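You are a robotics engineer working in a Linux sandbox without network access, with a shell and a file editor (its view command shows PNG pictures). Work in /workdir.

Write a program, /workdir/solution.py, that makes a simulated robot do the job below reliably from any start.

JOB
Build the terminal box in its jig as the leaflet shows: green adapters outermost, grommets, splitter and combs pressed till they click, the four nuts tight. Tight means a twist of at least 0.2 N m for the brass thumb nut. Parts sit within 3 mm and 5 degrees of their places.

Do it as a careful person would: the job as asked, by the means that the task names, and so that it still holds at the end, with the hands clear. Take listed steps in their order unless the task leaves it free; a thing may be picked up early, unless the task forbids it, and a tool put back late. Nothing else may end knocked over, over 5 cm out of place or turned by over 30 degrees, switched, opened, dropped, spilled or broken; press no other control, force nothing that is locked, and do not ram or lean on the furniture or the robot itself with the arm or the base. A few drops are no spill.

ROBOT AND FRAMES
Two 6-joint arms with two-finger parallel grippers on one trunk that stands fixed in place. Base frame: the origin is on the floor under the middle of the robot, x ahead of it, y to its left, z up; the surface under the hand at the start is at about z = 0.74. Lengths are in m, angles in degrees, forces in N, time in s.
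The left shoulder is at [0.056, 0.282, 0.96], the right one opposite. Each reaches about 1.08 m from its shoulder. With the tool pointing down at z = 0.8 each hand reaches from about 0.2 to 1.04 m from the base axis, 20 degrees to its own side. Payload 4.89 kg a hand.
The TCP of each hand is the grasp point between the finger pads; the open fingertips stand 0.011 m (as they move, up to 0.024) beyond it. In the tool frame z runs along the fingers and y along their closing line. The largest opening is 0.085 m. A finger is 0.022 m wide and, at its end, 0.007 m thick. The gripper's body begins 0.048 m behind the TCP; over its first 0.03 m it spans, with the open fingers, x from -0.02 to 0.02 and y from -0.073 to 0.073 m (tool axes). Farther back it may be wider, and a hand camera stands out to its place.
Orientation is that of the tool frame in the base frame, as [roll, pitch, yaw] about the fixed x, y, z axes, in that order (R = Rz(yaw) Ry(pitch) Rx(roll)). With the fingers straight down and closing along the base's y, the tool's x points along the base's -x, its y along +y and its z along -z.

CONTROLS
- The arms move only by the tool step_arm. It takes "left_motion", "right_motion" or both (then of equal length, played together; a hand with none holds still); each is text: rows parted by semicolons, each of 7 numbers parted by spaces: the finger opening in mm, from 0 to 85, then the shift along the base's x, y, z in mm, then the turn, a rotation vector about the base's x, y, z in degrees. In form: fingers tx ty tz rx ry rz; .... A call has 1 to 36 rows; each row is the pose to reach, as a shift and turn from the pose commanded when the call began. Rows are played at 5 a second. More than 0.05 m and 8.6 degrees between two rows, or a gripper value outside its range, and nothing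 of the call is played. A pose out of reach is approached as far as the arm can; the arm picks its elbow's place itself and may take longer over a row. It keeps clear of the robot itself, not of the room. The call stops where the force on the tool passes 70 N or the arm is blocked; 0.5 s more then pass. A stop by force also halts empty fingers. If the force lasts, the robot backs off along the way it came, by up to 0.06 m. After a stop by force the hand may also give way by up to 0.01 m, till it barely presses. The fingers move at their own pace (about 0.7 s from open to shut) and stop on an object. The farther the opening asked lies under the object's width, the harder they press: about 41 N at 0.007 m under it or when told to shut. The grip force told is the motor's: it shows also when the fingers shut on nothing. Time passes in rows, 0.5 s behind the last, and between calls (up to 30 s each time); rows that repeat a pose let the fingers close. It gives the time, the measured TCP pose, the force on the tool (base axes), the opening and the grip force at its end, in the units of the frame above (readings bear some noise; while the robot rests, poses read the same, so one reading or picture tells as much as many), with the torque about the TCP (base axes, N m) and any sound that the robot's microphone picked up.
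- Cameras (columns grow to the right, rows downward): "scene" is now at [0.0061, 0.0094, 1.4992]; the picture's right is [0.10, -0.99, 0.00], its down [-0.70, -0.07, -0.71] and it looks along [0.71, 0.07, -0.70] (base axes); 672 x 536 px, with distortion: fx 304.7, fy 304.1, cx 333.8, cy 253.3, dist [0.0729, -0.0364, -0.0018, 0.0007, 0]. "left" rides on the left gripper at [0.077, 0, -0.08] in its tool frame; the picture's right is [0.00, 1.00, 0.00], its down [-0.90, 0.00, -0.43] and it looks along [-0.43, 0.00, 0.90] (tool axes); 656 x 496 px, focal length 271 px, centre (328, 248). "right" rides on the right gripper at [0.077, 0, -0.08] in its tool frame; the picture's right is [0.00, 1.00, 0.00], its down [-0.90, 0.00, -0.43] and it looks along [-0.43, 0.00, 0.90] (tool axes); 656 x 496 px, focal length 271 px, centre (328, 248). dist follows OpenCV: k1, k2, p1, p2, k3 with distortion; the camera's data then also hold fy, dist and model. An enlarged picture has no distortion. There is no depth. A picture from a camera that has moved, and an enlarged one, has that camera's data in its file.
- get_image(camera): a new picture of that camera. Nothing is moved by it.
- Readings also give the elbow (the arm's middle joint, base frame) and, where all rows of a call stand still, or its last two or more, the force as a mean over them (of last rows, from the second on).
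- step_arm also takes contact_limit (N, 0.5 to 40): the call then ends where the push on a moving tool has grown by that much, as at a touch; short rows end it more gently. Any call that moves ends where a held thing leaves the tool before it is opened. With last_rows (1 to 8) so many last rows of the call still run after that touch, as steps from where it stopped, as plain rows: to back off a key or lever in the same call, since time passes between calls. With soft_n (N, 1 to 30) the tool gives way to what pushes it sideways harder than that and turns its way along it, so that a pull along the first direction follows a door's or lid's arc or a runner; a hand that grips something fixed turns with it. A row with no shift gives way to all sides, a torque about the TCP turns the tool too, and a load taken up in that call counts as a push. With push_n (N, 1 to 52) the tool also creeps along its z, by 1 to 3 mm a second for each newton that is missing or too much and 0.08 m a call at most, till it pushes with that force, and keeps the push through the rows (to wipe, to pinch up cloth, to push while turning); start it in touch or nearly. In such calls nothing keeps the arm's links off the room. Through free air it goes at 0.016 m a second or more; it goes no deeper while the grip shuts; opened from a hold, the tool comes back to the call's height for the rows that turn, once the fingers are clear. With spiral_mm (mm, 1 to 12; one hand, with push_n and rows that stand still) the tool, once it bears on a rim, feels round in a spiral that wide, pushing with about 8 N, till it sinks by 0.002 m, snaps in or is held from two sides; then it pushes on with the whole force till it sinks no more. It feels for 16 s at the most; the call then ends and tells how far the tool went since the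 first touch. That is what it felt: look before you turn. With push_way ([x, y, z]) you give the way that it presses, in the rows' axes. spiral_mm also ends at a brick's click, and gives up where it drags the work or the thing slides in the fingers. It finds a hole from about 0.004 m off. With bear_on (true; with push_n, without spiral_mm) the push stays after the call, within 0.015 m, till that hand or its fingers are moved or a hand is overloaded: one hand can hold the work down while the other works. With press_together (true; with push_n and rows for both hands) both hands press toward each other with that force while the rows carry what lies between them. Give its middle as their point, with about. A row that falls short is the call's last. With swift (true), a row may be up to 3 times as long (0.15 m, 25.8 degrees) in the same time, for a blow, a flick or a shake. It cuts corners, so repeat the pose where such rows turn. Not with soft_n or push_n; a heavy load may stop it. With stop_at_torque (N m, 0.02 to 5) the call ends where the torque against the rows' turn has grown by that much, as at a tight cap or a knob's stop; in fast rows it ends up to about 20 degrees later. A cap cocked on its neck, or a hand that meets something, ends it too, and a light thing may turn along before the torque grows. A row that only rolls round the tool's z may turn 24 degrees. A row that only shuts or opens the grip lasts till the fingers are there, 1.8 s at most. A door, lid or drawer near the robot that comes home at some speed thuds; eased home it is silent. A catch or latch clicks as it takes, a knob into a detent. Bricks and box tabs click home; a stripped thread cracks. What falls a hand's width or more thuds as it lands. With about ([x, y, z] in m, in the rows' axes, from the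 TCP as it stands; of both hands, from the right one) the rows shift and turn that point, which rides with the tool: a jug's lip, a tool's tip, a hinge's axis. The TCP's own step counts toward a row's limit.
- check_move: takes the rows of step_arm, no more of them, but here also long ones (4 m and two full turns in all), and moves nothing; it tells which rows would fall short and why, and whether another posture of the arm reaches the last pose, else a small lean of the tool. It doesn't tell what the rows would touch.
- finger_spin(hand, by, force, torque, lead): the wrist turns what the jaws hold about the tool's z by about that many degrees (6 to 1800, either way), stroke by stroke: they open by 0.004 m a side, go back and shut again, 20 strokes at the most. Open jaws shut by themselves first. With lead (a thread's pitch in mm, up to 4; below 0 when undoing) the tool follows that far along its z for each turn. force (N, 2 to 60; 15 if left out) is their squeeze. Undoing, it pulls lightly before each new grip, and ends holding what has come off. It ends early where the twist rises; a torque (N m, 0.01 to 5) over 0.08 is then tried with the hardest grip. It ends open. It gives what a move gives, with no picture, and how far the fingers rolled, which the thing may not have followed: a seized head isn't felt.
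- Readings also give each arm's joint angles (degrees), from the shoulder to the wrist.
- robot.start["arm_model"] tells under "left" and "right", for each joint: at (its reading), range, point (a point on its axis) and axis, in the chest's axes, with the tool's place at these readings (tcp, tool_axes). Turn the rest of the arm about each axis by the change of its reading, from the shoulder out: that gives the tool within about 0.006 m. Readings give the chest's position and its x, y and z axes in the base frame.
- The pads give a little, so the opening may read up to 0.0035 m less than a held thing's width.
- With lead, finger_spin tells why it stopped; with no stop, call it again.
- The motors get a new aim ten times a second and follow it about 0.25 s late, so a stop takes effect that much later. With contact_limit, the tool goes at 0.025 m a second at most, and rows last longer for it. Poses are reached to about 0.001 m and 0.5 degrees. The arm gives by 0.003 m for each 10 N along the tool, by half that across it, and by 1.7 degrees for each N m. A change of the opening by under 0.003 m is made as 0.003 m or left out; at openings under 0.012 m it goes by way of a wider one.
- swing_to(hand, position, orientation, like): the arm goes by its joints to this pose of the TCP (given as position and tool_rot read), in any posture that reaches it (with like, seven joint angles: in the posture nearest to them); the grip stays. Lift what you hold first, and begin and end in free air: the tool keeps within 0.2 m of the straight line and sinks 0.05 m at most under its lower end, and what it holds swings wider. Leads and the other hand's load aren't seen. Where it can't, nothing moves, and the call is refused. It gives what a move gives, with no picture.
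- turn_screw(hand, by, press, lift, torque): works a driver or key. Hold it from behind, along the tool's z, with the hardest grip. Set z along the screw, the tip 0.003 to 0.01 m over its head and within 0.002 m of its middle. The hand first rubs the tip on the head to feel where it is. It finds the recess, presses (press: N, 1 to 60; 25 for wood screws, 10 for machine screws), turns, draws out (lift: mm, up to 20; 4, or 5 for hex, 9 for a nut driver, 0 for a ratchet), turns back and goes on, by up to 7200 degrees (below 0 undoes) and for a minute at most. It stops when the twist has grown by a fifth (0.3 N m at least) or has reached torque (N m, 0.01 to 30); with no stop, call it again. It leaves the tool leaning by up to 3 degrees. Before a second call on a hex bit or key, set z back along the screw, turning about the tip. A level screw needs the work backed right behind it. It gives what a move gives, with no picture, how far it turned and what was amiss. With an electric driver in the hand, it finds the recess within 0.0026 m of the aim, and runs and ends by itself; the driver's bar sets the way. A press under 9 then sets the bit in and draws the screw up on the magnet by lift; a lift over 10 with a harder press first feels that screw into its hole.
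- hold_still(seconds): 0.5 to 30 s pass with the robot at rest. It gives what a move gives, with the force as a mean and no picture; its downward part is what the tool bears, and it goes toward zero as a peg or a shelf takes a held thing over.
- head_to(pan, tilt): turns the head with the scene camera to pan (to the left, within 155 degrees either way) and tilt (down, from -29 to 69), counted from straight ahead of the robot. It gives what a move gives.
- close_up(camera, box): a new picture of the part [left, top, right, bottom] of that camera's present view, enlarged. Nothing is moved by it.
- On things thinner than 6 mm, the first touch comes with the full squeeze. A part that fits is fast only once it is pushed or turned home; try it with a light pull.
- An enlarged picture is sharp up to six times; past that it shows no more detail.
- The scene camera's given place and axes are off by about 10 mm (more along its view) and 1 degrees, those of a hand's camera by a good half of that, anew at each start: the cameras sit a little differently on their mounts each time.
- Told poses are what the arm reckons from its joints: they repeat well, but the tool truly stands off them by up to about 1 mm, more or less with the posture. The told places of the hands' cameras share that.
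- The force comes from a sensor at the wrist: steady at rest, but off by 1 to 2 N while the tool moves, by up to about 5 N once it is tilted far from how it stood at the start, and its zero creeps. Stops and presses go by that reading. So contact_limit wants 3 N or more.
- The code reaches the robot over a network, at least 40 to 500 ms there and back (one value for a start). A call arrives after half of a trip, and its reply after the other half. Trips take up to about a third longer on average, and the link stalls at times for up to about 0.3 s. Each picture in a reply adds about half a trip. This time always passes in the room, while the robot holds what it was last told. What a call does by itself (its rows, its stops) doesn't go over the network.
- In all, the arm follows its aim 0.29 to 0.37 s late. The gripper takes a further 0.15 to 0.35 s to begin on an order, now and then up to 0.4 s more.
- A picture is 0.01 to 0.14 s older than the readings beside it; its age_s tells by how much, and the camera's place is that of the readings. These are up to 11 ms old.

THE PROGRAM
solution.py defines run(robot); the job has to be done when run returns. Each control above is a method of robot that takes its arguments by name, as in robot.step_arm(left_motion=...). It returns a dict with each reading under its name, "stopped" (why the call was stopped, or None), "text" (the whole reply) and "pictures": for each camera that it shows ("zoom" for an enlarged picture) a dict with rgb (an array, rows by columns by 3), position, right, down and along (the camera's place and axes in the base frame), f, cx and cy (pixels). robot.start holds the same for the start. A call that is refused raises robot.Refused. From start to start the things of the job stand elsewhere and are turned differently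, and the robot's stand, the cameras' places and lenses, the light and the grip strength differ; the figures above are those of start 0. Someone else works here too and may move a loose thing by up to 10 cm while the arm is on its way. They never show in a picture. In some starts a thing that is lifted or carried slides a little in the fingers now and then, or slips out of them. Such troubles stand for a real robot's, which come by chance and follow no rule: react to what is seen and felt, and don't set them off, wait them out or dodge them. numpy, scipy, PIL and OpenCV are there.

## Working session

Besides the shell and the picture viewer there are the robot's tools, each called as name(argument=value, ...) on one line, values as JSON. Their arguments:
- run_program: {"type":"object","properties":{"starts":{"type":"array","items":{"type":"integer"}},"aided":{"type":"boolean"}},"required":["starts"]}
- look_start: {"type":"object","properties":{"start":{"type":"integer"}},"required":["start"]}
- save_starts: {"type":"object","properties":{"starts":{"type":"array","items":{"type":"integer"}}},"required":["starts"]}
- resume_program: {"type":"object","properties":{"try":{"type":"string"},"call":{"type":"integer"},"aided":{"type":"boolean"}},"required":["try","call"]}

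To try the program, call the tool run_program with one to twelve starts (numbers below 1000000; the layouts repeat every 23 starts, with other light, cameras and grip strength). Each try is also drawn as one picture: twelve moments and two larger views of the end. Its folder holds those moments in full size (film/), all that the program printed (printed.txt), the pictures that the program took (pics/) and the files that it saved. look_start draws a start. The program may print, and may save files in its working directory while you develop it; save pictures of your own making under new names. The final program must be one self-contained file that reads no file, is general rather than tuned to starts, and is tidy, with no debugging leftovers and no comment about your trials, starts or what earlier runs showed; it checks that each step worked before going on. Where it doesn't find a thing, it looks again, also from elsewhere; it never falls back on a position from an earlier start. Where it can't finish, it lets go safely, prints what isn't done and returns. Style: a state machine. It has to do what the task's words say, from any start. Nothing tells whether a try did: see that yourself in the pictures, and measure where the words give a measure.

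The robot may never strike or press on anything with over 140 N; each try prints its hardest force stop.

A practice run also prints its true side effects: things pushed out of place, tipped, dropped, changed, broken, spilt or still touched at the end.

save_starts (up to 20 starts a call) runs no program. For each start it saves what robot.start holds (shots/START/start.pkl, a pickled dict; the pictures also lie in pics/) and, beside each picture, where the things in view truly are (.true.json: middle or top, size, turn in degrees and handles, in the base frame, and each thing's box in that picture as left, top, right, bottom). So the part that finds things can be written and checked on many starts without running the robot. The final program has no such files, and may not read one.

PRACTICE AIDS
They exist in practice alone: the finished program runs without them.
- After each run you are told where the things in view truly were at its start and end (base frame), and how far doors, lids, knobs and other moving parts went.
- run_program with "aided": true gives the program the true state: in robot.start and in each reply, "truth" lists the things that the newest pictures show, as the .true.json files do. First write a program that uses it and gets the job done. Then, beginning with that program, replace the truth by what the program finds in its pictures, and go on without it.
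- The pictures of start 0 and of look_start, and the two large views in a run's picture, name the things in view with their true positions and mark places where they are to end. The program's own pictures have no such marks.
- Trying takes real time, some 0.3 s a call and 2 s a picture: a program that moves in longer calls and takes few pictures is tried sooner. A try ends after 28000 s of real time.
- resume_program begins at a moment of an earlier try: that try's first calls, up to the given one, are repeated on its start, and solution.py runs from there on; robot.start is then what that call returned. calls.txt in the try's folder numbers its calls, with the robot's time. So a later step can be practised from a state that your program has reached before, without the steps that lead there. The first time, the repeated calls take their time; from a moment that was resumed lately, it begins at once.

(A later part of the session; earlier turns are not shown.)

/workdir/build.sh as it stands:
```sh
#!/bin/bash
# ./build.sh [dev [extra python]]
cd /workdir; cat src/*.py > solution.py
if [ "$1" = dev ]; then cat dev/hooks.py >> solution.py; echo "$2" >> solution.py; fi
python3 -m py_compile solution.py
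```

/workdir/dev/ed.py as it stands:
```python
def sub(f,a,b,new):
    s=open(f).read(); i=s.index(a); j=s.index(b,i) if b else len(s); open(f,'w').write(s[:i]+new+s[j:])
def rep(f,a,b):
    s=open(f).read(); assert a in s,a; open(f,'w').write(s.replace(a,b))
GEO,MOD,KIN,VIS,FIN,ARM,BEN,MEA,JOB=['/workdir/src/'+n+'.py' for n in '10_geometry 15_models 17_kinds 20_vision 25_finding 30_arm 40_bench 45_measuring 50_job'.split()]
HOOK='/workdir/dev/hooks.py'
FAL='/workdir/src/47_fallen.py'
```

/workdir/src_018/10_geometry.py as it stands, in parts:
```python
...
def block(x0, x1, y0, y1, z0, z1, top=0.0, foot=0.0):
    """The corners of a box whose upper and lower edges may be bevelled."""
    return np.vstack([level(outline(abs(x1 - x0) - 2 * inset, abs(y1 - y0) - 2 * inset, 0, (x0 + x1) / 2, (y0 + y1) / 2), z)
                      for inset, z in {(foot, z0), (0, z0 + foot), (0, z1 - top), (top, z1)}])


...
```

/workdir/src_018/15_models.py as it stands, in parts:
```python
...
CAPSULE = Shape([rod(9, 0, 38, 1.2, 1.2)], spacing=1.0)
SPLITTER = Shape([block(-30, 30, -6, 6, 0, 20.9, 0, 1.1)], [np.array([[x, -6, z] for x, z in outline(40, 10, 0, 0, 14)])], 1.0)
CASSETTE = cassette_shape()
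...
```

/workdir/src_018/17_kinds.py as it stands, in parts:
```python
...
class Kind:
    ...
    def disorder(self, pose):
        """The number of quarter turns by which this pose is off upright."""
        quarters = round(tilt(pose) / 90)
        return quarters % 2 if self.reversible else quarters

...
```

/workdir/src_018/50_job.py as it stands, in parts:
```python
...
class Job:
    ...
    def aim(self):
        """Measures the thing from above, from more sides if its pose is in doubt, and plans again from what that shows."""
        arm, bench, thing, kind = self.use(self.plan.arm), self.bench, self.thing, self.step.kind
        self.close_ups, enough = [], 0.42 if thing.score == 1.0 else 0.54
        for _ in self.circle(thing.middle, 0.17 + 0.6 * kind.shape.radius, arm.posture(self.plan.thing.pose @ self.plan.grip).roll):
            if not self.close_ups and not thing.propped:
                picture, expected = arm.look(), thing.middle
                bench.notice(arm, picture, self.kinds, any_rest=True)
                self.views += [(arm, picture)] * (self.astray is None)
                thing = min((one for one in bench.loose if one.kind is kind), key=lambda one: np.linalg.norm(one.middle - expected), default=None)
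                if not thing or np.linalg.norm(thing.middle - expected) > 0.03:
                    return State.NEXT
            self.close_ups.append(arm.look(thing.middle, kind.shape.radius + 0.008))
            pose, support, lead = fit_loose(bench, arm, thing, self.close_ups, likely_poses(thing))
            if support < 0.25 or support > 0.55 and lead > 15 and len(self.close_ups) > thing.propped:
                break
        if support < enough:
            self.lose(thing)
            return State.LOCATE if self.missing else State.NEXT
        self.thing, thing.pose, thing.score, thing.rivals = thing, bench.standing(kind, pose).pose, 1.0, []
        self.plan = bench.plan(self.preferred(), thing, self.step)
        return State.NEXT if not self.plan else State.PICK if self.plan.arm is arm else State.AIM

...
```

```bash
cd /workdir && python3 - <<'E'
exec(open('dev/ed.py').read())
rep(MOD,"block(-30, 30, -6, 6, 0, 20.9, 0, 1.1)","block(-30, 30, -6, 6, 0, 20.9, 0.4, 1.1)")
rep(JOB,"""            if support < 0.25 or support > 0.55 and lead > 15 and len(self.close_ups) > thing.propped:
""","""            doubts = (thing.propped or kind.disorder(pose) != kind.disorder(self.thing.pose)) + (self.effort > 8)
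            if support < 0.25 or support > 0.55 and lead > 15 and len(self.close_ups) > doubts:
""")
E
./build.sh dev; cat dev/t_aim.py; cat dev/hooks.py; cat dev/t_plan.py; ls runs
```

```text
# t_aim.py KIND RUN... : replays the first close-up of each AIM that led to a grip; lead of the gripped reading over all others
exec(open('/workdir/dev/common.py').read())
import os,json
def aims(kindname,runs):
    for r in runs:
      for d in sorted(glob.glob(f'/workdir/runs/{r}'+('' if 'start' in r else '_start*'))):
        D=pickle.load(open(d+'/log.pkl','rb'))
        files=[f for f in sorted(glob.glob(d+'/pics/*.png'),key=lambda f:int(f.split('/')[-1].split('_')[0])) if not f.split('/')[-1].startswith('000_')]
        E=[e for e in D['log'] if 'pic' in e]; F={e['n']:(e,f) for e,f in zip(E,files)}
        S=[s for s in D['notes'] if s['who']=='state']
        for a,p,nx in zip(S,S[1:],S[2:]):
            if a['name']=='aim' and a['kind']==kindname and (p['name']=='pick' and nx['name']!='recover' or p['name']=='aim' and os.environ.get('ALL')):
                ns=[n for n in F if a['n']<n<=p['n'] and F[n][0]['call']=='close_up']
                if not ns: continue
                h=F[ns[0]][0]['args']['camera']; k=h=='right'
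                arm=Arm(None,h); arm.mount,arm.table_colour=p['mounts'][k],p['colours'][k]
                b=Bench(); b.housing=p['housing']; b.top=p['top']; b.loose=[Thing(KINDS[x],q,sc) for x,q,sc in p['loose']]
                b.built=[(KINDS[x].shape,s) for x,s in p['built']]; b.leaflet=[(LEAFLET,q) for q in p['leaflet']]
                P=[]
                for n in ns:
                    e,f=F[n]; P.append(Picture(dict(e['pic'],rgb=cv2.imread(f)[:,:,::-1].copy()),toolpose(e['state'],h),e['state'][h+'_opening']*1000))
                back=inverse(P[0].tool@arm.mount)
                t=min((t for t in b.loose if t.kind.name==kindname),key=lambda t:np.linalg.norm(P[0].pixels(carry(back,t.middle))-P[0].size/2))
                if abs(lowest(t.kind.shape,t.pose)-TABLE)<0.002 and not t.askew or t.kind.name=='nut' and abs(lowest(t.kind.shape,t.pose)-TABLE)<0.002 or 'adapter' in kindname and abs(lowest(t.kind.shape,t.pose)-TABLE)<0.001:
                    yield d.split('/')[-1].replace('_start',':')+':%d'%ns[0],b,arm,t,P
def leads(b,arm,t,P):
    kind=t.kind; shape=kind.shape; sights=sights_of(b,arm,t,P); eye=(P[0].tool@arm.mount)[:3,3]
    def run(g):
        f=fit(sights(g),[4,4,0.3,0,0,0 if kind.round and abs(g[2,2])>0.9 else 6],(3,2,1,0.5)); return f,moved(shape,g,f.x)
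    true,tp=run(t.pose); best=None
    axis=np.argmin(np.abs(t.pose[2,:3])); base=math.degrees(math.atan2(t.pose[1,axis],t.pose[0,axis]))
    for k,rest in enumerate(kind.rests):
        for yaw in (0,90,180,270):
            g=turn('z',base+yaw)@rest; z=TABLE+carry(g,shape.middle)[2]
            m=eye+(t.middle-eye)*(z-eye[2])/(t.middle[2]-eye[2]); g=shift(m[0],m[1],TABLE)@g
            if kind.apart(g,t.pose)<25 or kind.round and abs(rest[2,2])>0.9 and yaw: continue
            if shape.radius>0.03 and abs(g[:3,0]@t.pose[:3,0])<0.7: continue
            f,q=run(g)
            if kind.apart(q,tp)>20 and kind.disorder(q)!=kind.disorder(tp) and (not best or f.evidence>best[0].evidence): best=f,k
    return true,best
if __name__=='__main__':
    kind=KINDS[sys.argv[1]]; A=list(aims(kind.name,sys.argv[2:]))
    for variant in os.environ.get('MODELS','').split(';'):
        if variant: kind.shape=eval(variant)
        R=[(name,kind.disorder(t.pose),*leads(b,arm,t,P[:1])) for name,b,arm,t,P in A]
        print('==',variant[:100])
        for dis in sorted({r[1] for r in R}):
            Q=sorted((r for r in R if r[1]==dis),key=lambda r:r[2].evidence-r[3][0].evidence)
            print(' disorder',dis,'n',len(Q),'median ev %d sup %.2f min sup %.2f'%(np.median([r[2].evidence for r in Q]),np.median([r[2].support for r in Q]),min(r[2].support for r in Q)),'| least leads:',' '.join('%s %d(r%d)'%(r[0],r[2].evidence-r[3][0].evidence,r[3][1]) for r in Q[:6]))


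# ---- development hooks (not part of the final program) ----
import pickle as _pickle
import time as _time
import traceback as _tb


class _Spy:
    def __init__(self, robot):
        self._r, self.start, self.Refused, self.log, self.n = robot, robot.start, robot.Refused, [], 0
        self.last = robot.start

    def __getattr__(self, name):
        def call(**k):
            r = _injected(self._r, name, k) or getattr(self._r, name)(**k)
            self.n += 1
            if "left_position" in r:
                self.last = r
            e = dict(n=self.n, call=name, args=k, reply={a: b for a, b in r.items() if a != "pictures"},
                     where=[f.name for f in _tb.extract_stack()[:-1]][-6:],
                     state={a: b for a, b in self.last.items() if a.startswith(("left_", "right_"))})
            for c, p in (r.get("pictures") or {}).items():
                e["pic"] = {a: b for a, b in p.items() if a != "rgb"}
            self.log.append(e)
            if "left_position" in r and (r.get("stopped") or name == "finger_spin" or "push_n" in k or "sound" in r["text"] or "heard" in r["text"]):
                h = k.get("hand") or ("left" if "left_motion" in k else "right")
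                extra = [l for l in r["text"].split("\n") if not l.startswith(("left", "right", "chest", "head ", "clock"))]
                note("   ", name, [a for a in k if "motion" not in a], "z %.1f" % (r[h + "_position"][2] * 1000 - 740), "F", r[h + "_force"], "op %.1f" % (r[h + "_opening"] * 1000), " ".join(extra).split("; the commanded")[0].replace("the force on the tool changed by as much as was asked", "touch")[:400])
            return r
        return call


DRAGS, DROPS, GIVE_UP, _armed, _rng = 0.0, 0.0, False, [], None


def _injected(robot, name, k):
    """Opens the fingers during a carry."""
    key = next((a for a in k if a.endswith("_motion")), None)
    if name != "step_arm" or not _armed or "travel" not in [f.name for f in _tb.extract_stack()]:
        return None
    rows = k[key].split("; ")
    if len(rows) < 4:
        return None
    _armed.clear()
    at = int(_rng.integers(max(len(rows) - 10, 1), len(rows)))
    asked = float(rows[0].split()[0])
    rows = (rows + rows[-1:] * 3)[:at + 3]
    rows[at:] = [" ".join([str(min(asked + 25, 85))] + r.split()[1:]) for r in rows[at:]]
    robot.step_arm(**{key: "; ".join(rows)})
    r = dict(robot.step_arm(**{key: "; ".join(["%f 0 0 0 0 0 0" % asked] * 3)}))
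    r["stopped"] = "the held thing left the tool"
    note("DROPPED")
    return r


_run = run
_spy = None
_notes = []
_trace = open("trace.txt", "w")


def note(*a):
    print("[%d]" % (_spy.n if _spy else 0), *[np.round(v, 2) if isinstance(v, (float, np.ndarray)) else v for v in a], file=_trace, flush=True)


_fit = fit
_loose = []


def fit(sights, spread, reaches=(4, 2, 1, 0.5), start=None):
    r = _fit(sights, spread, reaches, start)
    who = _tb.extract_stack()[-2].name
    stack = [f.name for f in _tb.extract_stack()]
    if "fit_fallen" in stack or "calibrate" in stack and who != "fit_mount":
        return r
    if who == "fit_loose" and "aim" in stack:
        _loose.append((r.evidence, r.support, len(sights)))
    elif who not in ("spot_housing", "<genexpr>", "fit_held"):
        note("    ", who, r.x.round(1), "ev %d" % r.evidence, "sup", r.supports if len(sights) > 1 else "%.2f" % r.support, int(r.seen))
    _notes.append(dict(n=_spy.n, who=who, x=r.x, support=r.support, pts=[(s.picture.n, s.project(r.x).astype(np.float32)) for s in sights]))
    return r


def _told(f, tell):
    def g(*a):
        t = _time.process_time()
        r = f(*a)
        note("    ", f.__name__ + "=", *tell(r, *a), "cpu %.0f" % (_time.process_time() - t))
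        return r
    return g


def _tell_fallen(r, bench, arm, kind, guesses, pictures):
    sights = sights_of(bench, arm, r, pictures)(r.pose)
    for s in sights:
        s.choose(np.zeros(6))
    _notes.append(dict(n=_spy.n, who="fit_fallen", x=0, support=r.score, pose=r.pose, pts=[(s.picture.n, s.project(np.zeros(6)).astype(np.float32)) for s in sights]))
    return "%.2f" % r.score, "propped" if r.propped else "flat", carry(inverse(bench.housing), r.middle).round(3) * 1000, "tilt %d" % tilt(r.pose), "gap %.1f" % (1000 * clearance(kind.shape, r.pose, bench.obstacles()))


fit_fallen = _told(fit_fallen, _tell_fallen)
fit_held = _told(fit_held, lambda r, bench, arm, picture: (difference(r[0] @ inverse(arm.load.pose), np.eye(4)).round(1), "%.2f" % r[1]))
newcomers = _told(newcomers, lambda r, arm, before, after, near: ("ref", before.n, [tuple(int(v) for v in (one - near)[:2] * 1000) for one in r]))
_init = Picture.__init__


def _pinit(self, *a):
    _init(self, *a)
    self.n = _spy.n


Picture.__init__ = _pinit


def _wrap(name):
    f = getattr(Job, name)

    def g(self):
        t = _time.process_time()
        if name not in ("next",):
            note(name.upper(), self.step.kind.name if self.steps else "", self.arm.side, "t=%.0f" % _spy.last.get("clock", 0))
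        try:
            _notes.append(dict(n=_spy.n, who="state", name=name, housing=self.bench.housing, mounts=[a.mount for a in self.arms], colours=[a.table_colour for a in self.arms], top=self.bench.top,
                               loose=[(t.kind.name, t.pose, t.score) for t in self.bench.loose], built=[(next(k for k in KINDS if KINDS[k].shape is a), b) for a, b in self.bench.built], leaflet=[l[1] for l in self.bench.leaflet], astray=self.astray,
                               kind=self.steps and self.step.kind.name, left=len(self.steps), held=self.arm.load and self.arm.load.pose))
            if name == "leave" and GIVE_UP and len(self.steps) > 1:
                self.steps, self.effort, self.astray = self.steps[1:], 0, None
                if not self.arm.load:
                    return State.NEXT
            if name == "insert" and self.effort < 8 and _rng.random() < DROPS:
                _armed.append(1)
            r = f(self)
            if name == "next" and r is State.AIM and self.thing.propped and _rng.random() < DRAGS:
                note("    forced")
                return State.DRAG
            return r
        except Exception as m:
            note("MISHAP", m, "" if isinstance(m, Mishap) else "CRASH " + _tb.format_exc().replace("\n", " | "))
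            raise
        finally:
            p = self.plan
            if _loose:
                note("    sup", *["%d(%d)%s" % (e, 100 * v, "*" * (c - 1)) for e, v, c in sorted({(round(e), round(v, 1)): (e, v, c) for e, v, c in _loose if c == _loose[-1][2]}.values(), reverse=True)[:4]])
                _loose.clear()
            if name in ("next", "aim") and p:
                T = p.thing.pose @ p.grip
                note("    plan", p.arm.side, "final" if p.final else "stage", p.thing.middle[:2] * 1000, "->", p.goal[:2, 3] * 1000, "tilt %d roll %d->%d w %.1f op %.1f" % (tilt(T @ DOWN), p.arm.posture(T).roll, p.arm.posture(p.goal @ p.grip).roll, p.width, p.opening), "cpu %.1f" % (_time.process_time() - t))
            if name == "calibrate":
                note("    things", " ".join("%s%d" % (t.kind.name[:3], t.score * 100) for t in self.bench.loose), self.bench.housing[:3, 3] * 1000, heading(self.bench.housing), [difference(l[1], self.bench.housing) for l in self.bench.leaflet])
    setattr(Job, name, g)


_lower = Arm.lower


def _noted_lower(self, goal, limit):
    r = _lower(self, goal, limit)
    if _tb.extract_stack()[-2].name in ("insert", "press"):
        note("    short %.2f" % (r * 1000), self.reading("force"))
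    return r


Arm.lower = _noted_lower


def SETUP():
    pass


if 'ALLKINDS':
    _all = list(STEPS)
    Job.kinds = property(lambda self: list(dict.fromkeys(s.kind for s in self.steps[:1] + _all if s.kind.name not in {t.kind.name for t in STEPS} - {t.kind.name for t in self.steps})))

for _s in State:
    if hasattr(Job, _s.name.lower()):
        _wrap(_s.name.lower())


def run(robot):
    global _spy, _rng
    _rng = np.random.default_rng(int(sum(robot.start["left_position"]) * 1e4))
    SETUP()
    np.set_printoptions(suppress=True, linewidth=200, precision=2)
    _spy = _Spy(robot)
    try:
        _run(_spy)
    finally:
        _pickle.dump(dict(log=_spy.log, notes=_notes, truth=robot.start.get("truth")), open("log.pkl", "wb"))
print = lambda *a, _p=print, **k: _p(*a, **k) if k or str(a[0]).startswith("Not") else None
# t_plan.py STARTS : plans all steps from the benches seen in run 012
exec(open('/workdir/dev/common.py').read())
import time
def bench_of(run,k=0):
    D=pickle.load(open(f'/workdir/runs/{run}/log.pkl','rb')); n=[n for n in D['notes'] if n['who']=='state' and n['name']=='next'][k]
    b=Bench(); b.housing=n['housing']; b.top=n['top']; b.loose=[Thing(KINDS[a],p,sc) for a,p,sc in n['loose'] if sc>0.55]
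    b.leaflet=[(LEAFLET,b.housing@shift(0,0.245))]
    return b
arms=[Arm(None,h) for h in('left','right')]
def chain(b,t,st,n=5):
    w=''
    for k in range(n):
        pl=b.plan(arms,t,st)
        if t in b.loose: b.loose.remove(t)
        if not pl: return w+'NONE'
        if pl.final: return w+pl.arm.side[0].upper()
        w+=pl.arm.side[0]+'%d>%d/%d,'%(tilt(pl.thing.pose@pl.grip@DOWN),tilt(pl.goal@pl.grip@DOWN),np.linalg.norm(carry(pl.goal,st.kind.shape.middle)-t.middle)*100)
        t=b.standing(st.kind,pl.goal); b.loose.append(t)
    return w+'LOOP'
if __name__=='__main__':
  for s in sys.argv[1:]:
    b=bench_of('012_start'+s); o=[]; worst=0
    for st in STEPS:
        th=sorted([t for t in b.loose if t.kind is st.kind],key=lambda t:(not t.upright,t.score<0.6)); t0=time.process_time()
        w=st.kind.name[:3]+':'+(chain(b,th[0],st) if th else '-')
        worst=max(worst,time.process_time()-t0)
        b.built.append((st.kind.shape,st.seat))
        if not w.endswith((':L',':-')): o.append(w)
    print(s,'%.1fs'%worst,' '.join(o),flush=True)
002_start0
003_start0
004_start0
005_start0
006_start0
006_start1
006_start10
006_start11
006_start2
006_start3
006_start4
006_start5
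006_start6
006_start7
006_start8
006_start9
007_start0
008_start0
009_start0
010_start0
011_start1
011_start8
012_start10
012_start11
012_start12
012_start13
012_start2
012_start3
012_start4
012_start5
012_start6
012_start7
012_start8
012_start9
013_start0
013_start1
013_start11
013_start13
013_start14
013_start15
013_start16
013_start17
013_start2
013_start3
013_start5
013_start7
014_start25
014_start26
014_start27
014_start30
014_start31
014_start34
014_start37
014_start38
014_start39
014_start40
014_start41
014_start42
015_start46
015_start47
015_start48
015_start49
015_start51
015_start52
015_start55
015_start56
015_start58
015_start59
015_start60
015_start64
016_start48
016_start51
016_start52
016_start59
016_start61
016_start62
016_start63
016_start64
016_start65
016_start69
016_start70
016_start71
017_start72
017_start73
017_start74
017_start75
017_start76
017_start78
017_start79
017_start80
017_start81
017_start82
017_start84
017_start85
018_start100
018_start106
018_start109
018_start110
018_start111
018_start2300
018_start230008
018_start46001
018_start690014
018_start92
018_start93
018_start94
```

```bash
cd /workdir && export OMP_NUM_THREADS=1 OPENBLAS_NUM_THREADS=1; (timeout 560 python3 dev/t_plan.py 2 3 4 5 6 7 8 9 10 11 12 13 2>&1 | cut -c1-260) > /tmp/plan.txt & (for k in grommet "green adapter" "blue adapter" comb; do echo "## $k"; timeout 135 python3 dev/t_aim.py "$k" 017 018 2>&1 | cut -c1-260; done) > /tmp/aim.txt; wait; cat /tmp/plan.txt /tmp/aim.txt
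```

```text
2 0.4s gro:l45>45/0,L blu:R spl:l45>45/0,L lid:l19>19/27,L gas:R
3 0.6s gro:l44>45/2,L gro:l0>0/9,l45>45/5,L gre:l29>29/20,L spl:l0>0/0,r45>45/0,L lid:l29>29/23,L
4 1.3s gro:l0>0/0,l45>45/0,L gro:r45>45/0,L gre:R gre:R spl:r20>20/18,r45>45/0,L lid:l39>39/12,L gas:R
5 0.7s gro:l45>45/0,L gro:l45>45/2,L gre:r29>29/25,L blu:R spl:l0>0/0,r45>45/0,L lid:l10>10/12,L gas:R
6 2.4s gro:l45>45/0,L gro:l0>0/0,l45>45/0,L blu:R blu:r30>30/21,L spl:r45>45/0,L lid:l19>19/28,L gas:R nut:r0>0/9,L
7 0.2s gro:l45>44/2,L gro:l44>45/0,L blu:r0>0/10,L gre:l19>19/12,L gas:R cov:l10>10/4,L
8 0.5s gro:l45>44/0,L gro:l44>45/5,L blu:r0>0/23,L gre:l9>9/18,L spl:l45>45/0,L lid:l20>20/19,L gas:r29>29/24,L nut:l20>20/12,L
9 0.3s gro:l0>0/5,l45>45/2,L gro:l45>45/0,L gre:R blu:l10>10/7,L spl:l44>45/0,L lid:l9>9/17,L gas:R
10 0.2s gro:l45>45/0,L gro:l0>0/11,l45>45/0,L gre:r0>0/9,L spl:l44>45/0,L lid:l20>20/22,L gas:R
11 0.2s gro:l45>45/2,L gro:l45>45/3,L gre:r0>0/17,L gre:r0>0/12,L spl:l45>45/0,L lid:l29>29/24,L gas:r0>0/12,L
12 0.2s gro:l45>45/2,L gro:l44>45/2,L spl:r44>45/23,L lid:l9>9/21,L
13 0.2s gro:l44>45/0,L gro:l44>45/7,L gre:R spl:r45>45/12,L gas:R cov:l10>10/7,L
## grommet
## green adapter
== 
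 disorder 0 n 64 median ev 136 sup 0.74 min sup 0.61 | least leads: 018:46001:101 112(r2) 017:81:105 115(r2) 017:76:119 117(r2) 018:106:147 128(r2) 017:76:196 129(r2) 017:85:106 131(r2)
## blue adapter
== 
 disorder 0 n 58 median ev 136 sup 0.75 min sup 0.56 | least leads: 017:81:133 108(r2) 017:76:176 118(r2) 017:76:161 124(r2) 018:2300:139 127(r2) 018:110:154 127(r2) 018:106:169 127(r2)
 disorder 1 n 2 median ev 84 sup 0.65 min sup 0.64 | least leads: 017:74:169 113(r0) 017:74:210 219(r0)
## comb
== 
 disorder 0 n 48 median ev 187 sup 0.89 min sup 0.70 | least leads: 018:46001:345 -77(r2) 017:78:367 -25(r2) 017:79:356 59(r1) 017:79:309 60(r1) 017:73:287 65(r1) 017:82:361 65(r1)
 disorder 1 n 1 median ev 44 sup 0.74 min sup 0.74 | least leads: 018:109:439 157(r1)
```

```bash
cd /workdir && git status 2>/dev/null | head -1; grep -n "doubts" src/50_job.py; grep -n "block(-30, 30" src/15_models.py; grep -n -A6 "AIM comb" runs/018_start46001/trace.txt | cut -c1-200 | head -40; grep -n -A6 "AIM comb" runs/017_start78/trace.txt | cut -c1-200 | head -40; cat dev/showm.py
```

```text
175:            doubts = (thing.propped or kind.disorder(pose) != kind.disorder(self.thing.pose)) + (self.effort > 8)
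176:            if support < 0.25 or support > 0.55 and lead > 15 and len(self.close_ups) > doubts:
59:SPLITTER = Shape([block(-30, 30, -6, 6, 0, 20.9, 0.4, 1.1)], [np.array([[x, -6, z] for x, z in outline(40, 10, 0, 0, 14)])], 1.0)
165:[295] AIM comb left t=675
166-[298]     sup 178(87) -185(9) -192(7) -194(6)
167-[298]     plan left final [621.77 301.85] -> [781.81 112.14] tilt 0 roll -12->-13 w 40.0 op 52.0 cpu 2.0
168-[298] PICK comb left t=681
169-[300]      fit_loose [-0.   0.1 -0.   0.   0.  -0.1] ev 370 sup [0.88 0.9 ] 555
170-[305] INSERT comb left t=695
171-[307]      fit_housing [ 0.7 -0.7  0.1  0.   0.  -0. ] ev 436 sup 0.49 2730
--
194:[342] AIM comb left t=763
195-[345]     sup 6(70) -26(66) -28(66) -185(9)
196-[345]     plan left final [695.21 508.78] -> [781.81 112.14] tilt 0 roll 22->-13 w 40.0 op 52.0 cpu 1.3
197-[345] PICK comb left t=768
198-[347]      fit_loose [ 0.1 -0.1 -0.   0.   0.  -0.2] ev 158 sup [0.66 0.88] 555
199-[352] INSERT comb left t=781
200-[354]      fit_housing [ 0.6 -0.6  0.1  0.   0.  -0. ] ev 646 sup 0.51 2870
179:[315] AIM comb left t=657
180-[318]     sup 192(91) 191(91) -178(8) -180(7)
181-[318]     plan left final [610.16 471.09] -> [782.02 211.84] tilt 0 roll -39->-5 w 40.0 op 52.0 cpu 1.3
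182-[318] PICK comb left t=664
183-[320]      fit_loose [ 0.   0.  -0.2  0.   0.   0. ] ev 397 sup [0.91 0.92] 557
184-[325] INSERT comb left t=676
185-[327]      fit_housing [ 0.4 -0.5  0.3  0.   0.  -0.1] ev 638 sup 0.54 2656
--
208:[364] AIM comb left t=742
209-[367]     sup 8(68) 7(68) 0(67) 0(67)
210-[367]     plan left final [680.01 601.07] -> [782.02 211.84] tilt 0 roll 28->-5 w 40.0 op 52.0 cpu 0.9
211-[367] PICK comb left t=746
212-[369]      fit_loose [-0.1 -0.1 -0.2  0.   0.   0.1] ev 117 sup [0.65 0.87] 557
213-[375] INSERT comb left t=760
214-[377]      fit_housing [ 0.5 -0.6  0.3  0.   0.  -0. ] ev 774 sup 0.54 2815
# showm.py s0.5 c3 [raw] RUN:n ... : pictures from several runs, with the last fit's points drawn
exec(open('/workdir/dev/common.py').read())
ims=[]; sc=0.5; cols=4; raw=False; gam=0.75; cache={}
for a in sys.argv[1:]:
    if a=='raw': raw=True; continue
    if a=='fit': raw=False; continue
    if ':' not in a:
        if a[0]=='s': sc=float(a[1:])
        elif a[0]=='c': cols=int(a[1:])
        elif a[0]=='g': gam=float(a[1:])
        else: RUN=a
        continue
    s,ns=a.split(':'); d=f'/workdir/runs/{RUN}_start{s}'
    if d not in cache:
        D=pickle.load(open(d+'/log.pkl','rb'))
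        files=[f for f in sorted(glob.glob(d+'/pics/*.png'),key=lambda f:int(f.split('/')[-1].split('_')[0])) if not f.split('/')[-1].startswith('000_')]
        cache[d]=D,dict(zip([e['n'] for e in D['log'] if 'pic' in e],files))
    D,F=cache[d]
    for n in ns.split(','):
        n=min(F,key=lambda k:abs(k-int(n))); im=cv2.resize(cv2.imread(F[n]),None,fx=sc,fy=sc,interpolation=cv2.INTER_AREA)
        im=(255*(im/255.)**gam).astype(np.uint8)
        fits=[x for x in D['notes'] if 'pts' in x and any(k==n for k,_ in x['pts'])]
        if fits and not raw:
            last=[x for x in fits if x['n']==fits[-1]['n']]; b=max(last,key=lambda x:x['support'])
            for k,pts in b['pts']:
                if k==n:
                    for u,v in (pts+0.5)*sc-0.5: cv2.circle(im,(int(u*16),int(v*16)),9,(255,0,255),-1,cv2.LINE_AA,4)
        cv2.putText(im,f'{s}:{n}',(4,16),0,0.5,(0,0,255),2); ims.append(im)
mont(ims,cols)
```

```bash
cd /workdir && cat src/20_vision.py src/25_finding.py
```

```text
# ---------------------------------------------------------------------------------------------------------------------
# Fitting models to the edges in pictures
# ---------------------------------------------------------------------------------------------------------------------

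class Picture:
    """A picture with its lens, and the pose and opening of the hand that took it."""

    def __init__(self, data, tool, opening):
        self.rgb, self.tool, self.opening = data["rgb"], tool, opening
        self.focal, self.centre = data["f"], np.array([data["cx"], data["cy"]]) - 0.5
        self.size = np.array(self.rgb.shape[1::-1])

    def smooth(self):
        return cv2.GaussianBlur(np.sqrt(self.rgb.astype(np.float32) + 4) * 16, (0, 0), 0.8)

    def pixels(self, points):
        """Where points given in the camera's frame appear."""
        return points[..., :2] / np.maximum(points[..., 2:], 1e-3) * self.focal + self.centre

    def rays(self, pixels):
        return np.c_[(np.asarray(pixels, float) - self.centre) / self.focal, np.ones(len(pixels))]

    def shows(self, pixels, border=3):
        return np.all((pixels > border) & (pixels < self.size - 1 - border), axis=-1)

    def steps(self, pixels, normals, reach):
        """The strength of the colour step at half-pixel offsets along each normal."""
        offsets = np.arange(-2 * reach - 1, 2 * reach + 2) / 2
        profile = 0.0
        for aside in (-1.5, 0.0, 1.5):
            middle = pixels + aside * normals[:, ::-1] * [1, -1]
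            spots = (middle[:, None] + offsets[:, None] * normals[:, None]).astype(np.float32)
            profile = profile + cv2.remap(self.smooth, spots, None, cv2.INTER_CUBIC, borderMode=cv2.BORDER_REPLICATE) / 3
        return offsets[1:-1], np.linalg.norm(profile[:, 2:] - profile[:, :-2], axis=2) / math.sqrt(3)


class Sight:
    """One shape in one picture. pose(x) is its pose in the camera's frame; screens are (shape, pose) that may hide it."""

    def __init__(self, picture, shape, pose, screens=()):
        self.picture, self.shape, self.pose, self.screens = picture, shape, pose, screens

    def choose(self, x):
        pose = self.pose(x)
        chosen, outer = self.shape.facing(inverse(pose)[:3, 3])
        seen = carry(pose, self.shape.points[chosen])
        keep = self.picture.shows(self.picture.pixels(seen)) & (seen[:, 2] > 0.02)
        for screen, screen_pose in self.screens:
            back = inverse(screen_pose)
            keep[keep] = ~screen.hides(back[:3, 3], carry(back, seen[keep]))
        self.chosen, self.outer = chosen[keep], outer[keep]

    def project(self, x):
        return self.picture.pixels(carry(self.pose(x), self.shape.points[self.chosen]))

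    def measure(self, x, reach_mm):
        """Per edge point: pixel, normal, offset to the likeliest edge in pixels, its clarity, and pixels per mm."""
        pose, picture = self.pose(x), self.picture
        seen = carry(pose, self.shape.points[self.chosen])
        pixels = picture.pixels(seen)
        along = picture.pixels(seen + self.shape.tangents[self.chosen] @ pose[:3, :3].T * MM) - pixels
        scale = picture.focal * MM / seen[:, 2]
        length = np.linalg.norm(along, axis=1) + 1e-9
        normals = along[:, ::-1] * [1, -1] / length[:, None]
        reach = np.maximum(reach_mm * scale, 1.5)
        offsets, strength = picture.steps(pixels, normals, int(np.clip(1.5 * np.median(reach), 3, 60)))
        before, here, after = strength[:, :-2], strength[:, 1:-1], strength[:, 2:]
        clarity = here ** 2 / (here ** 2 + 4.0 ** 2)
        score = ((here > before) & (here >= after)) * clarity * here ** 0.5
        best = np.argmax(score * np.exp(-(offsets[1:-1] / reach[:, None]) ** 2), axis=1)
        rows = np.arange(len(best))
        before, here, after = before[rows, best], here[rows, best], after[rows, best]
        offset = offsets[1:-1][best] + 0.25 * np.clip((after - before) / (2 * here - before - after + 1e-6), -1, 1)
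        weight = self.shape.share[self.chosen] * np.minimum(1.0, length / scale)
        return pixels, normals, offset, clarity[rows, best] * (score[rows, best] > 0), weight, scale


Fit = namedtuple("Fit", "x support supports seen evidence")


def fit(sights, spread, reaches=(4, 2, 1, 0.5), start=None):
    """Finds the numbers x, each expected within its spread of zero, that lay the shapes' edges on the pictures' edges.

    support is the share of the visible edges that were found, supports that in each sight, and seen their length in mm.
    evidence weighs one reading of a picture against another: edges found closely, less those that should have shown.
    """
    spread = np.asarray(spread, float)
    free = np.flatnonzero(spread > 0)
    x = np.zeros(len(spread)) if start is None else np.array(start, float)
    prior = np.diag(spread[free] ** -2.0)
    found, total, evidence = np.zeros((3, len(sights)))
    for reach, first in itertools.product(reaches, (True, False, False)):
        normal, pull = prior.copy(), -prior @ x[free]
        for number, sight in enumerate(sights):
            if first:
                sight.choose(x)
            found[number] = total[number] = evidence[number] = 0.0
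            if len(sight.chosen):
                pixels, normals, offset, clarity, weight, scale = sight.measure(x, reach)
                slopes = np.array([((sight.project(x + 0.01 * np.eye(len(x))[k]) - pixels) * normals).sum(1) / 0.01
                                   for k in free]).T
                weight = weight * sight.shape.spacing / MM
                noise = np.hypot(0.5, 0.2 * scale)
                trust = weight * clarity / noise ** 2 / 4 / (1 + (offset / np.maximum(0.4 * reach * scale, 0.5)) ** 2)
                normal += slopes.T @ (slopes * trust[:, None])
                pull += slopes.T @ (trust * offset)
                found[number] = weight @ (clarity * np.exp(-(offset / np.maximum(0.45 * scale, 1.1)) ** 2))
                total[number] = weight.sum()
                close = clarity * np.exp(-(offset / np.maximum(0.25 * scale, 1.1)) ** 2)
                evidence[number] = weight @ (close - (1 - close) * np.where(sight.outer, 1.0, 0.3))
        x[free] += np.linalg.solve(normal, pull)
    return Fit(x, found.sum() / (total.sum() + 1e-9), found / (total + 1e-9), total.sum(), evidence.sum())




# ---------------------------------------------------------------------------------------------------------------------
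# Finding things by their tint and outline
# ---------------------------------------------------------------------------------------------------------------------

TINTS = ["table", "pale", "dark", "blue", "green", "yellow", "orange", "red"]
TABLE_CHROMA = np.array([-0.22, 0.19])


def colour_of(rgb):
    """Red against green, blue against green, and brightness, all as logarithms."""
    logs = np.log(np.asarray(rgb, np.float32) + 12)
    return np.stack([logs[..., 0] - logs[..., 1], logs[..., 2] - logs[..., 1], logs.mean(-1)], -1)


def table_colour(picture):
    colours = colour_of(picture.rgb[:picture.size[1] * 3 // 5]).reshape(-1, 3)
    return np.median(colours[(colours[:, 1] - colours[:, 0] > 0.25) & (colours[:, 1] > 0.06)], axis=0)


def tint_map(picture, table):
    """For each pixel, the number of its tint. The table's colour serves as the white balance."""
    colours = colour_of(cv2.GaussianBlur(picture.rgb, (0, 0), 0.7)) - table
    chroma, light = colours[..., :2] + TABLE_CHROMA, colours[..., 2]
    strength = np.linalg.norm(chroma, axis=-1) / np.linalg.norm(TABLE_CHROMA)
    hue = np.degrees(np.arctan2(chroma[..., 1], chroma[..., 0]))
    bluish, greyish = (hue > 70) & (hue < 170), strength < 0.55
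    rules = {"dark": (light < -0.45) & greyish | (light < -0.9) & (strength < 1.3), "pale": greyish,
             "blue": bluish & (strength > 1.55), "table": bluish, "green": np.abs(hue) > 125, "yellow": hue < -57, "orange": hue < -22}
    return np.select(list(rules.values()), [TINTS.index(name) for name in rules], TINTS.index("red"))


def silhouette(picture, shape, pose, window=None, scale=1.0):
    """The pixels that a shape covers, within a window (left, top, width, height) of the picture shrunk by scale."""
    left, top, width, height = window or (0, 0, *picture.size)
    mask = np.zeros((round(height * scale), round(width * scale)), np.uint8)
    for solid in shape.solids:
        seen = carry(pose, solid)
        if seen[:, 2].max() > 0.02:
            pixels = (picture.pixels(np.maximum(seen, [-9, -9, 0.01])) - (left, top) + 0.5) * scale - 0.5
            cv2.fillConvexPoly(mask, cv2.convexHull(np.round(pixels * 8).astype(np.int32)), 1, shift=3)
    return mask > 0


def grown(mask, pixels):
    disc = cv2.getStructuringElement(cv2.MORPH_ELLIPSE, (2 * abs(round(pixels)) + 1,) * 2)
    return (cv2.dilate if pixels > 0 else cv2.erode)(mask.astype(np.uint8), disc) > 0


def middle_of(mask):
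    return np.argwhere(mask).mean(0)[::-1]


def on_plane(picture, camera, pixels, height):
    """The points at this height that show at these pixels."""
    rays = picture.rays(pixels) @ camera[:3, :3].T
    return camera[:3, 3] + rays * ((height - camera[2, 3]) / np.minimum(rays[:, 2:], -0.05))


def filled(mask):
    hull = np.zeros(mask.shape, np.uint8)
    if mask.any():
        cv2.fillConvexPoly(hull, cv2.convexHull(cv2.findNonZero(mask.astype(np.uint8))), 1)
    return hull > 0


class Patch:
    """A connected piece of a picture that isn't table, cut out with some margin and shrunk to a handy size."""

    def __init__(self, picture, camera, mask, hidden):
        left, top, width, height = cv2.boundingRect(mask.astype(np.uint8))
        pad = max(width, height) // 2 + 3
        self.picture, self.camera, self.back = picture, camera, inverse(camera)
        self.window = (left - pad, top - pad, width + 2 * pad, height + 2 * pad)
        self.scale = min(2.0, 130 / max(self.window[2:]))
        self.mask, self.open = self.cut(mask), self.cut(~hidden)
        self.hull = filled(self.mask) & self.open
        self.pixel, self.whole = middle_of(mask), (grown(mask, 2) & hidden).sum() < 0.15 * (grown(mask, 2) & ~mask).sum()

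    def cut(self, mask):
        left, top, width, height = self.window
        edge = (self.scale - 1) / 2
        warp = np.array([[self.scale, 0, edge - left * self.scale], [0, self.scale, edge - top * self.scale]])
        return cv2.warpAffine(mask.astype(np.float32), warp, (round(width * self.scale), round(height * self.scale))) > 0.5

    def drawn(self, shape, pose, hulls=False):
        """How well the shape at this pose covers the patch, or the one's hull the other's, and where it would show."""
        whole = silhouette(self.picture, shape, self.back @ pose, self.window, self.scale)
        shown, mask = whole & self.open, self.mask
        in_sight = shown.sum() / max(whole.sum(), 1)
        if hulls:
            shown, mask = filled(shown) & self.open, self.hull
        return (shown & mask).sum() / max((shown | mask).sum(), 1) * in_sight ** 0.35, shown

    def match(self, shape, rest, yaw, floor):
        """The overlap of the hulls and the pose of the shape, lying so, when its middle is put on the patch's."""
        height = floor + carry(rest, shape.corners)[:, 2].max() / 2
        aim = self.pixel
        for _ in range(4):
            x, y, _ = on_plane(self.picture, self.camera, [aim], height)[0]
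            pose = shift(x, y, floor) @ turn("z", yaw) @ rest
            overlap, shown = self.drawn(shape, pose, hulls=True)
            if not shown.any() or not self.hull.any():
                break
            aim = aim + (middle_of(self.hull) - middle_of(shown)) / self.scale
        return overlap, pose

    def best_match(self, shape, rest, floor, yaws):
        _, pose = max((self.match(shape, rest, yaw, floor) for yaw in yaws), key=lambda one: one[0])
        for size, hulls in ((4, True), (4, True), (2, True), (2, False), (1, False)):
            best = self.drawn(shape, pose, hulls)[0]
            for axis, sign in itertools.product((0, 1, 5) if len(yaws) > 1 else (0, 1), BOTH):
                place = shift(*(pose @ inverse(rest))[:3, 3])
                other = place @ nudge(np.eye(6)[axis] * sign * size) @ inverse(place) @ pose
                overlap = self.drawn(shape, other, hulls)[0]
                if overlap > best:
                    best, pose = overlap, other
        return best, pose


class Overview:
    """A picture sorted into table, patches on it, and what lies beyond it or behind the screens."""

    def __init__(self, picture, camera, table, screens):
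        self.picture, self.camera, self.tints = picture, camera, tint_map(picture, table)
        self.per_mm = picture.focal * MM / (camera[2, 3] - TABLE)
        _, labels, stats, _ = cv2.connectedComponentsWithStats(grown(self.tints == 0, -2).astype(np.uint8))
        large = np.flatnonzero(stats[1:, 4] > 0.15 * stats[1:, 4].max(initial=0)) + 1
        beyond = np.ones(self.tints.shape, np.uint8)
        self.rim = np.zeros((0, 2))
        if len(large):
            self.rim = cv2.convexHull(cv2.findNonZero(np.isin(labels, large).astype(np.uint8)))[:, 0]
            cv2.fillConvexPoly(beyond, self.rim, 0)
        self.hidden = beyond > 0
        self.hidden[[0, -1]] = self.hidden[:, [0, -1]] = True
        for shape, pose in screens:
            self.hidden |= grown(silhouette(picture, shape, pose), 1 + 2 * self.per_mm)

    def patches(self, narrowest=0.0):
        """Each patch, without its pieces that are narrower than so many mm, and the share of each tint in it."""
        mask = grown(grown((self.tints > 0) & ~self.hidden, 1 + self.per_mm / 2), -1 - self.per_mm / 2) & ~self.hidden
        if narrowest:
            mask &= grown(grown(mask, -narrowest * self.per_mm / 2), (narrowest / 2 + 15) * self.per_mm)
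        count, labels, stats, _ = cv2.connectedComponentsWithStats(mask.astype(np.uint8))
        for label in range(1, count):
            if stats[label, 4] > 60 * self.per_mm ** 2:
                piece = labels == label
                core = grown(piece, -1) if grown(piece, -1).sum() > 0.3 * piece.sum() else piece
                shares = np.bincount(self.tints[core], minlength=len(TINTS))[1:]
                yield Patch(self.picture, self.camera, piece, self.hidden), dict(zip(TINTS[1:], shares / max(shares.sum(), 1)))

    def things(self, kinds, known, any_rest):
        """The best reading of each patch as a known thing or a part of these kinds, and whether it shows whole.

        The first of the kinds is being worked with, and so the likeliest to lie in an unusual way.
        """
        for patch, shares in self.patches():
            def tinted(kind, pose):
                usual = abs(pose[2, :3] @ kind.rests[0][2, :3] - 1) < 0.1
                return sum(min(shares[name], most) for name, most in (kind.tints if usual else kind.underside).items())

            readings = [Thing(thing.kind, thing.pose, 1.05 * patch.drawn(thing.kind.shape, thing.pose)[0] * tinted(thing.kind, thing.pose))
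                        for thing in known if thing.kind in kinds and not thing.propped]
            for kind in kinds:
                for rest in kind.rests if any_rest else kind.rests[:1]:
                    if tinted(kind, rest) > 0.4 and patch.match(kind.shape, rest, 0, TABLE)[0] > 0.2:
                        yaws = [0] if kind.round and abs(rest[2, 2]) > 0.9 else range(0, 360 if kind.round else 180, 12)
                        overlap, pose = patch.best_match(kind.shape, rest, TABLE, yaws)
                        likely = 1.0 if rest is kind.rests[0] else 0.97 if kind is kinds[0] else 0.8
                        readings.append(Thing(kind, pose, overlap * tinted(kind, rest) * likely))
            best = max(readings, key=lambda thing: thing.score, default=None)
            if best:
                best.rivals = [one.pose for one in readings if one is not best and one.kind is best.kind and one.score > 0.8 * best.score]
                yield best, patch.whole

    def foot_points(self, housing):
        """Points behind the housing, in its frame, where the bare table ends at something wide and pale."""
        x, y = np.meshgrid(np.arange(-0.4, 0.4, 0.01), np.arange(0.17, 0.37, 0.002), indexing="ij")
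        pixels = self.picture.pixels(carry(inverse(self.camera) @ housing, np.stack([x, y, 0 * x], -1)))
        columns, rows = np.clip(pixels.round().astype(int), 0, self.picture.size - 1).transpose(2, 0, 1)
        tints = np.where(self.hidden[rows, columns], -1, self.tints[rows, columns])
        runs = np.lib.stride_tricks.sliding_window_view(tints, 18, axis=1)
        ends = np.all(runs[..., :3] == 0, -1) & np.all(runs[..., 3:] > 0, -1) & ((runs == 1).sum(-1) > 6)
        return np.c_[x[:, 3:-14][ends], y[:, 3:-14][ends]]

    def is_gone(self, thing):
        """Whether bare table shows where the thing should be."""
        covered = silhouette(self.picture, thing.kind.shape, inverse(self.camera) @ thing.pose)
        shown = covered & ~self.hidden
        return shown.sum() > max(0.5 * covered.sum(), 20) and (self.tints[shown] == 0).mean() > 0.8
```

```bash
cd /workdir && export OMP_NUM_THREADS=1 OPENBLAS_NUM_THREADS=1; python3 dev/showm.py s0.6 c3 018 raw 46001:345,298 fit 46001:345 017 raw 78:367,318 fit 78:367
```

```text
(no output)
```

View /workdir/v/a.png

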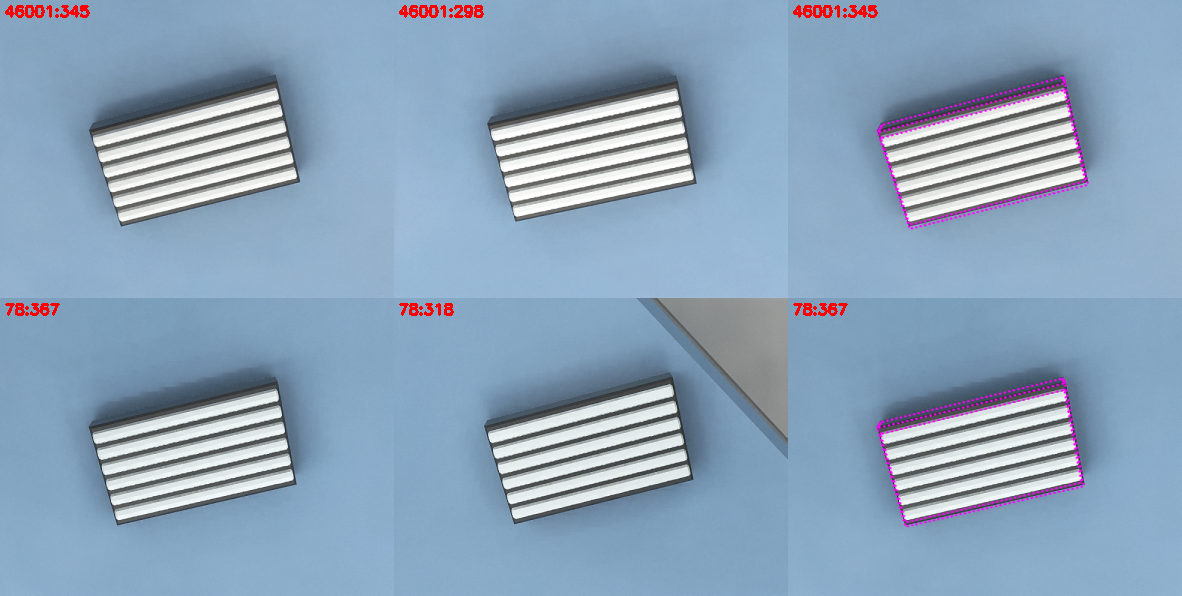

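```bash
cd /workdir && export OMP_NUM_THREADS=1 OPENBLAS_NUM_THREADS=1; ./build.sh dev && (for k in grommet nut; do echo "## $k"; timeout 270 python3 dev/t_aim.py "$k" 018 2>&1 | cut -c1-260; done)
```

```text
## grommet
== 
 disorder 0 n 24 median ev 101 sup 0.86 min sup 0.80 | least leads: 018:92:97 49(r3) 018:2300:39 53(r3) 018:109:41 54(r3) 018:92:41 55(r3) 018:2300:94 55(r3) 018:93:37 57(r3)
 disorder 1 n 33 median ev 108 sup 0.73 min sup 0.59 | least leads: 018:230008:47 101(r1) 018:111:64 104(r1) 018:110:91 110(r1) 018:93:22 115(r1) 018:109:26 119(r1) 018:92:23 121(r1)
## nut
== 
 disorder 0 n 48 median ev 106 sup 0.79 min sup 0.70 | least leads: 018:230008:604 83(r3) 018:111:555 84(r1) 018:109:574 88(r3) 018:100:497 90(r1) 018:111:571 91(r3) 018:109:647 93(r1)
```

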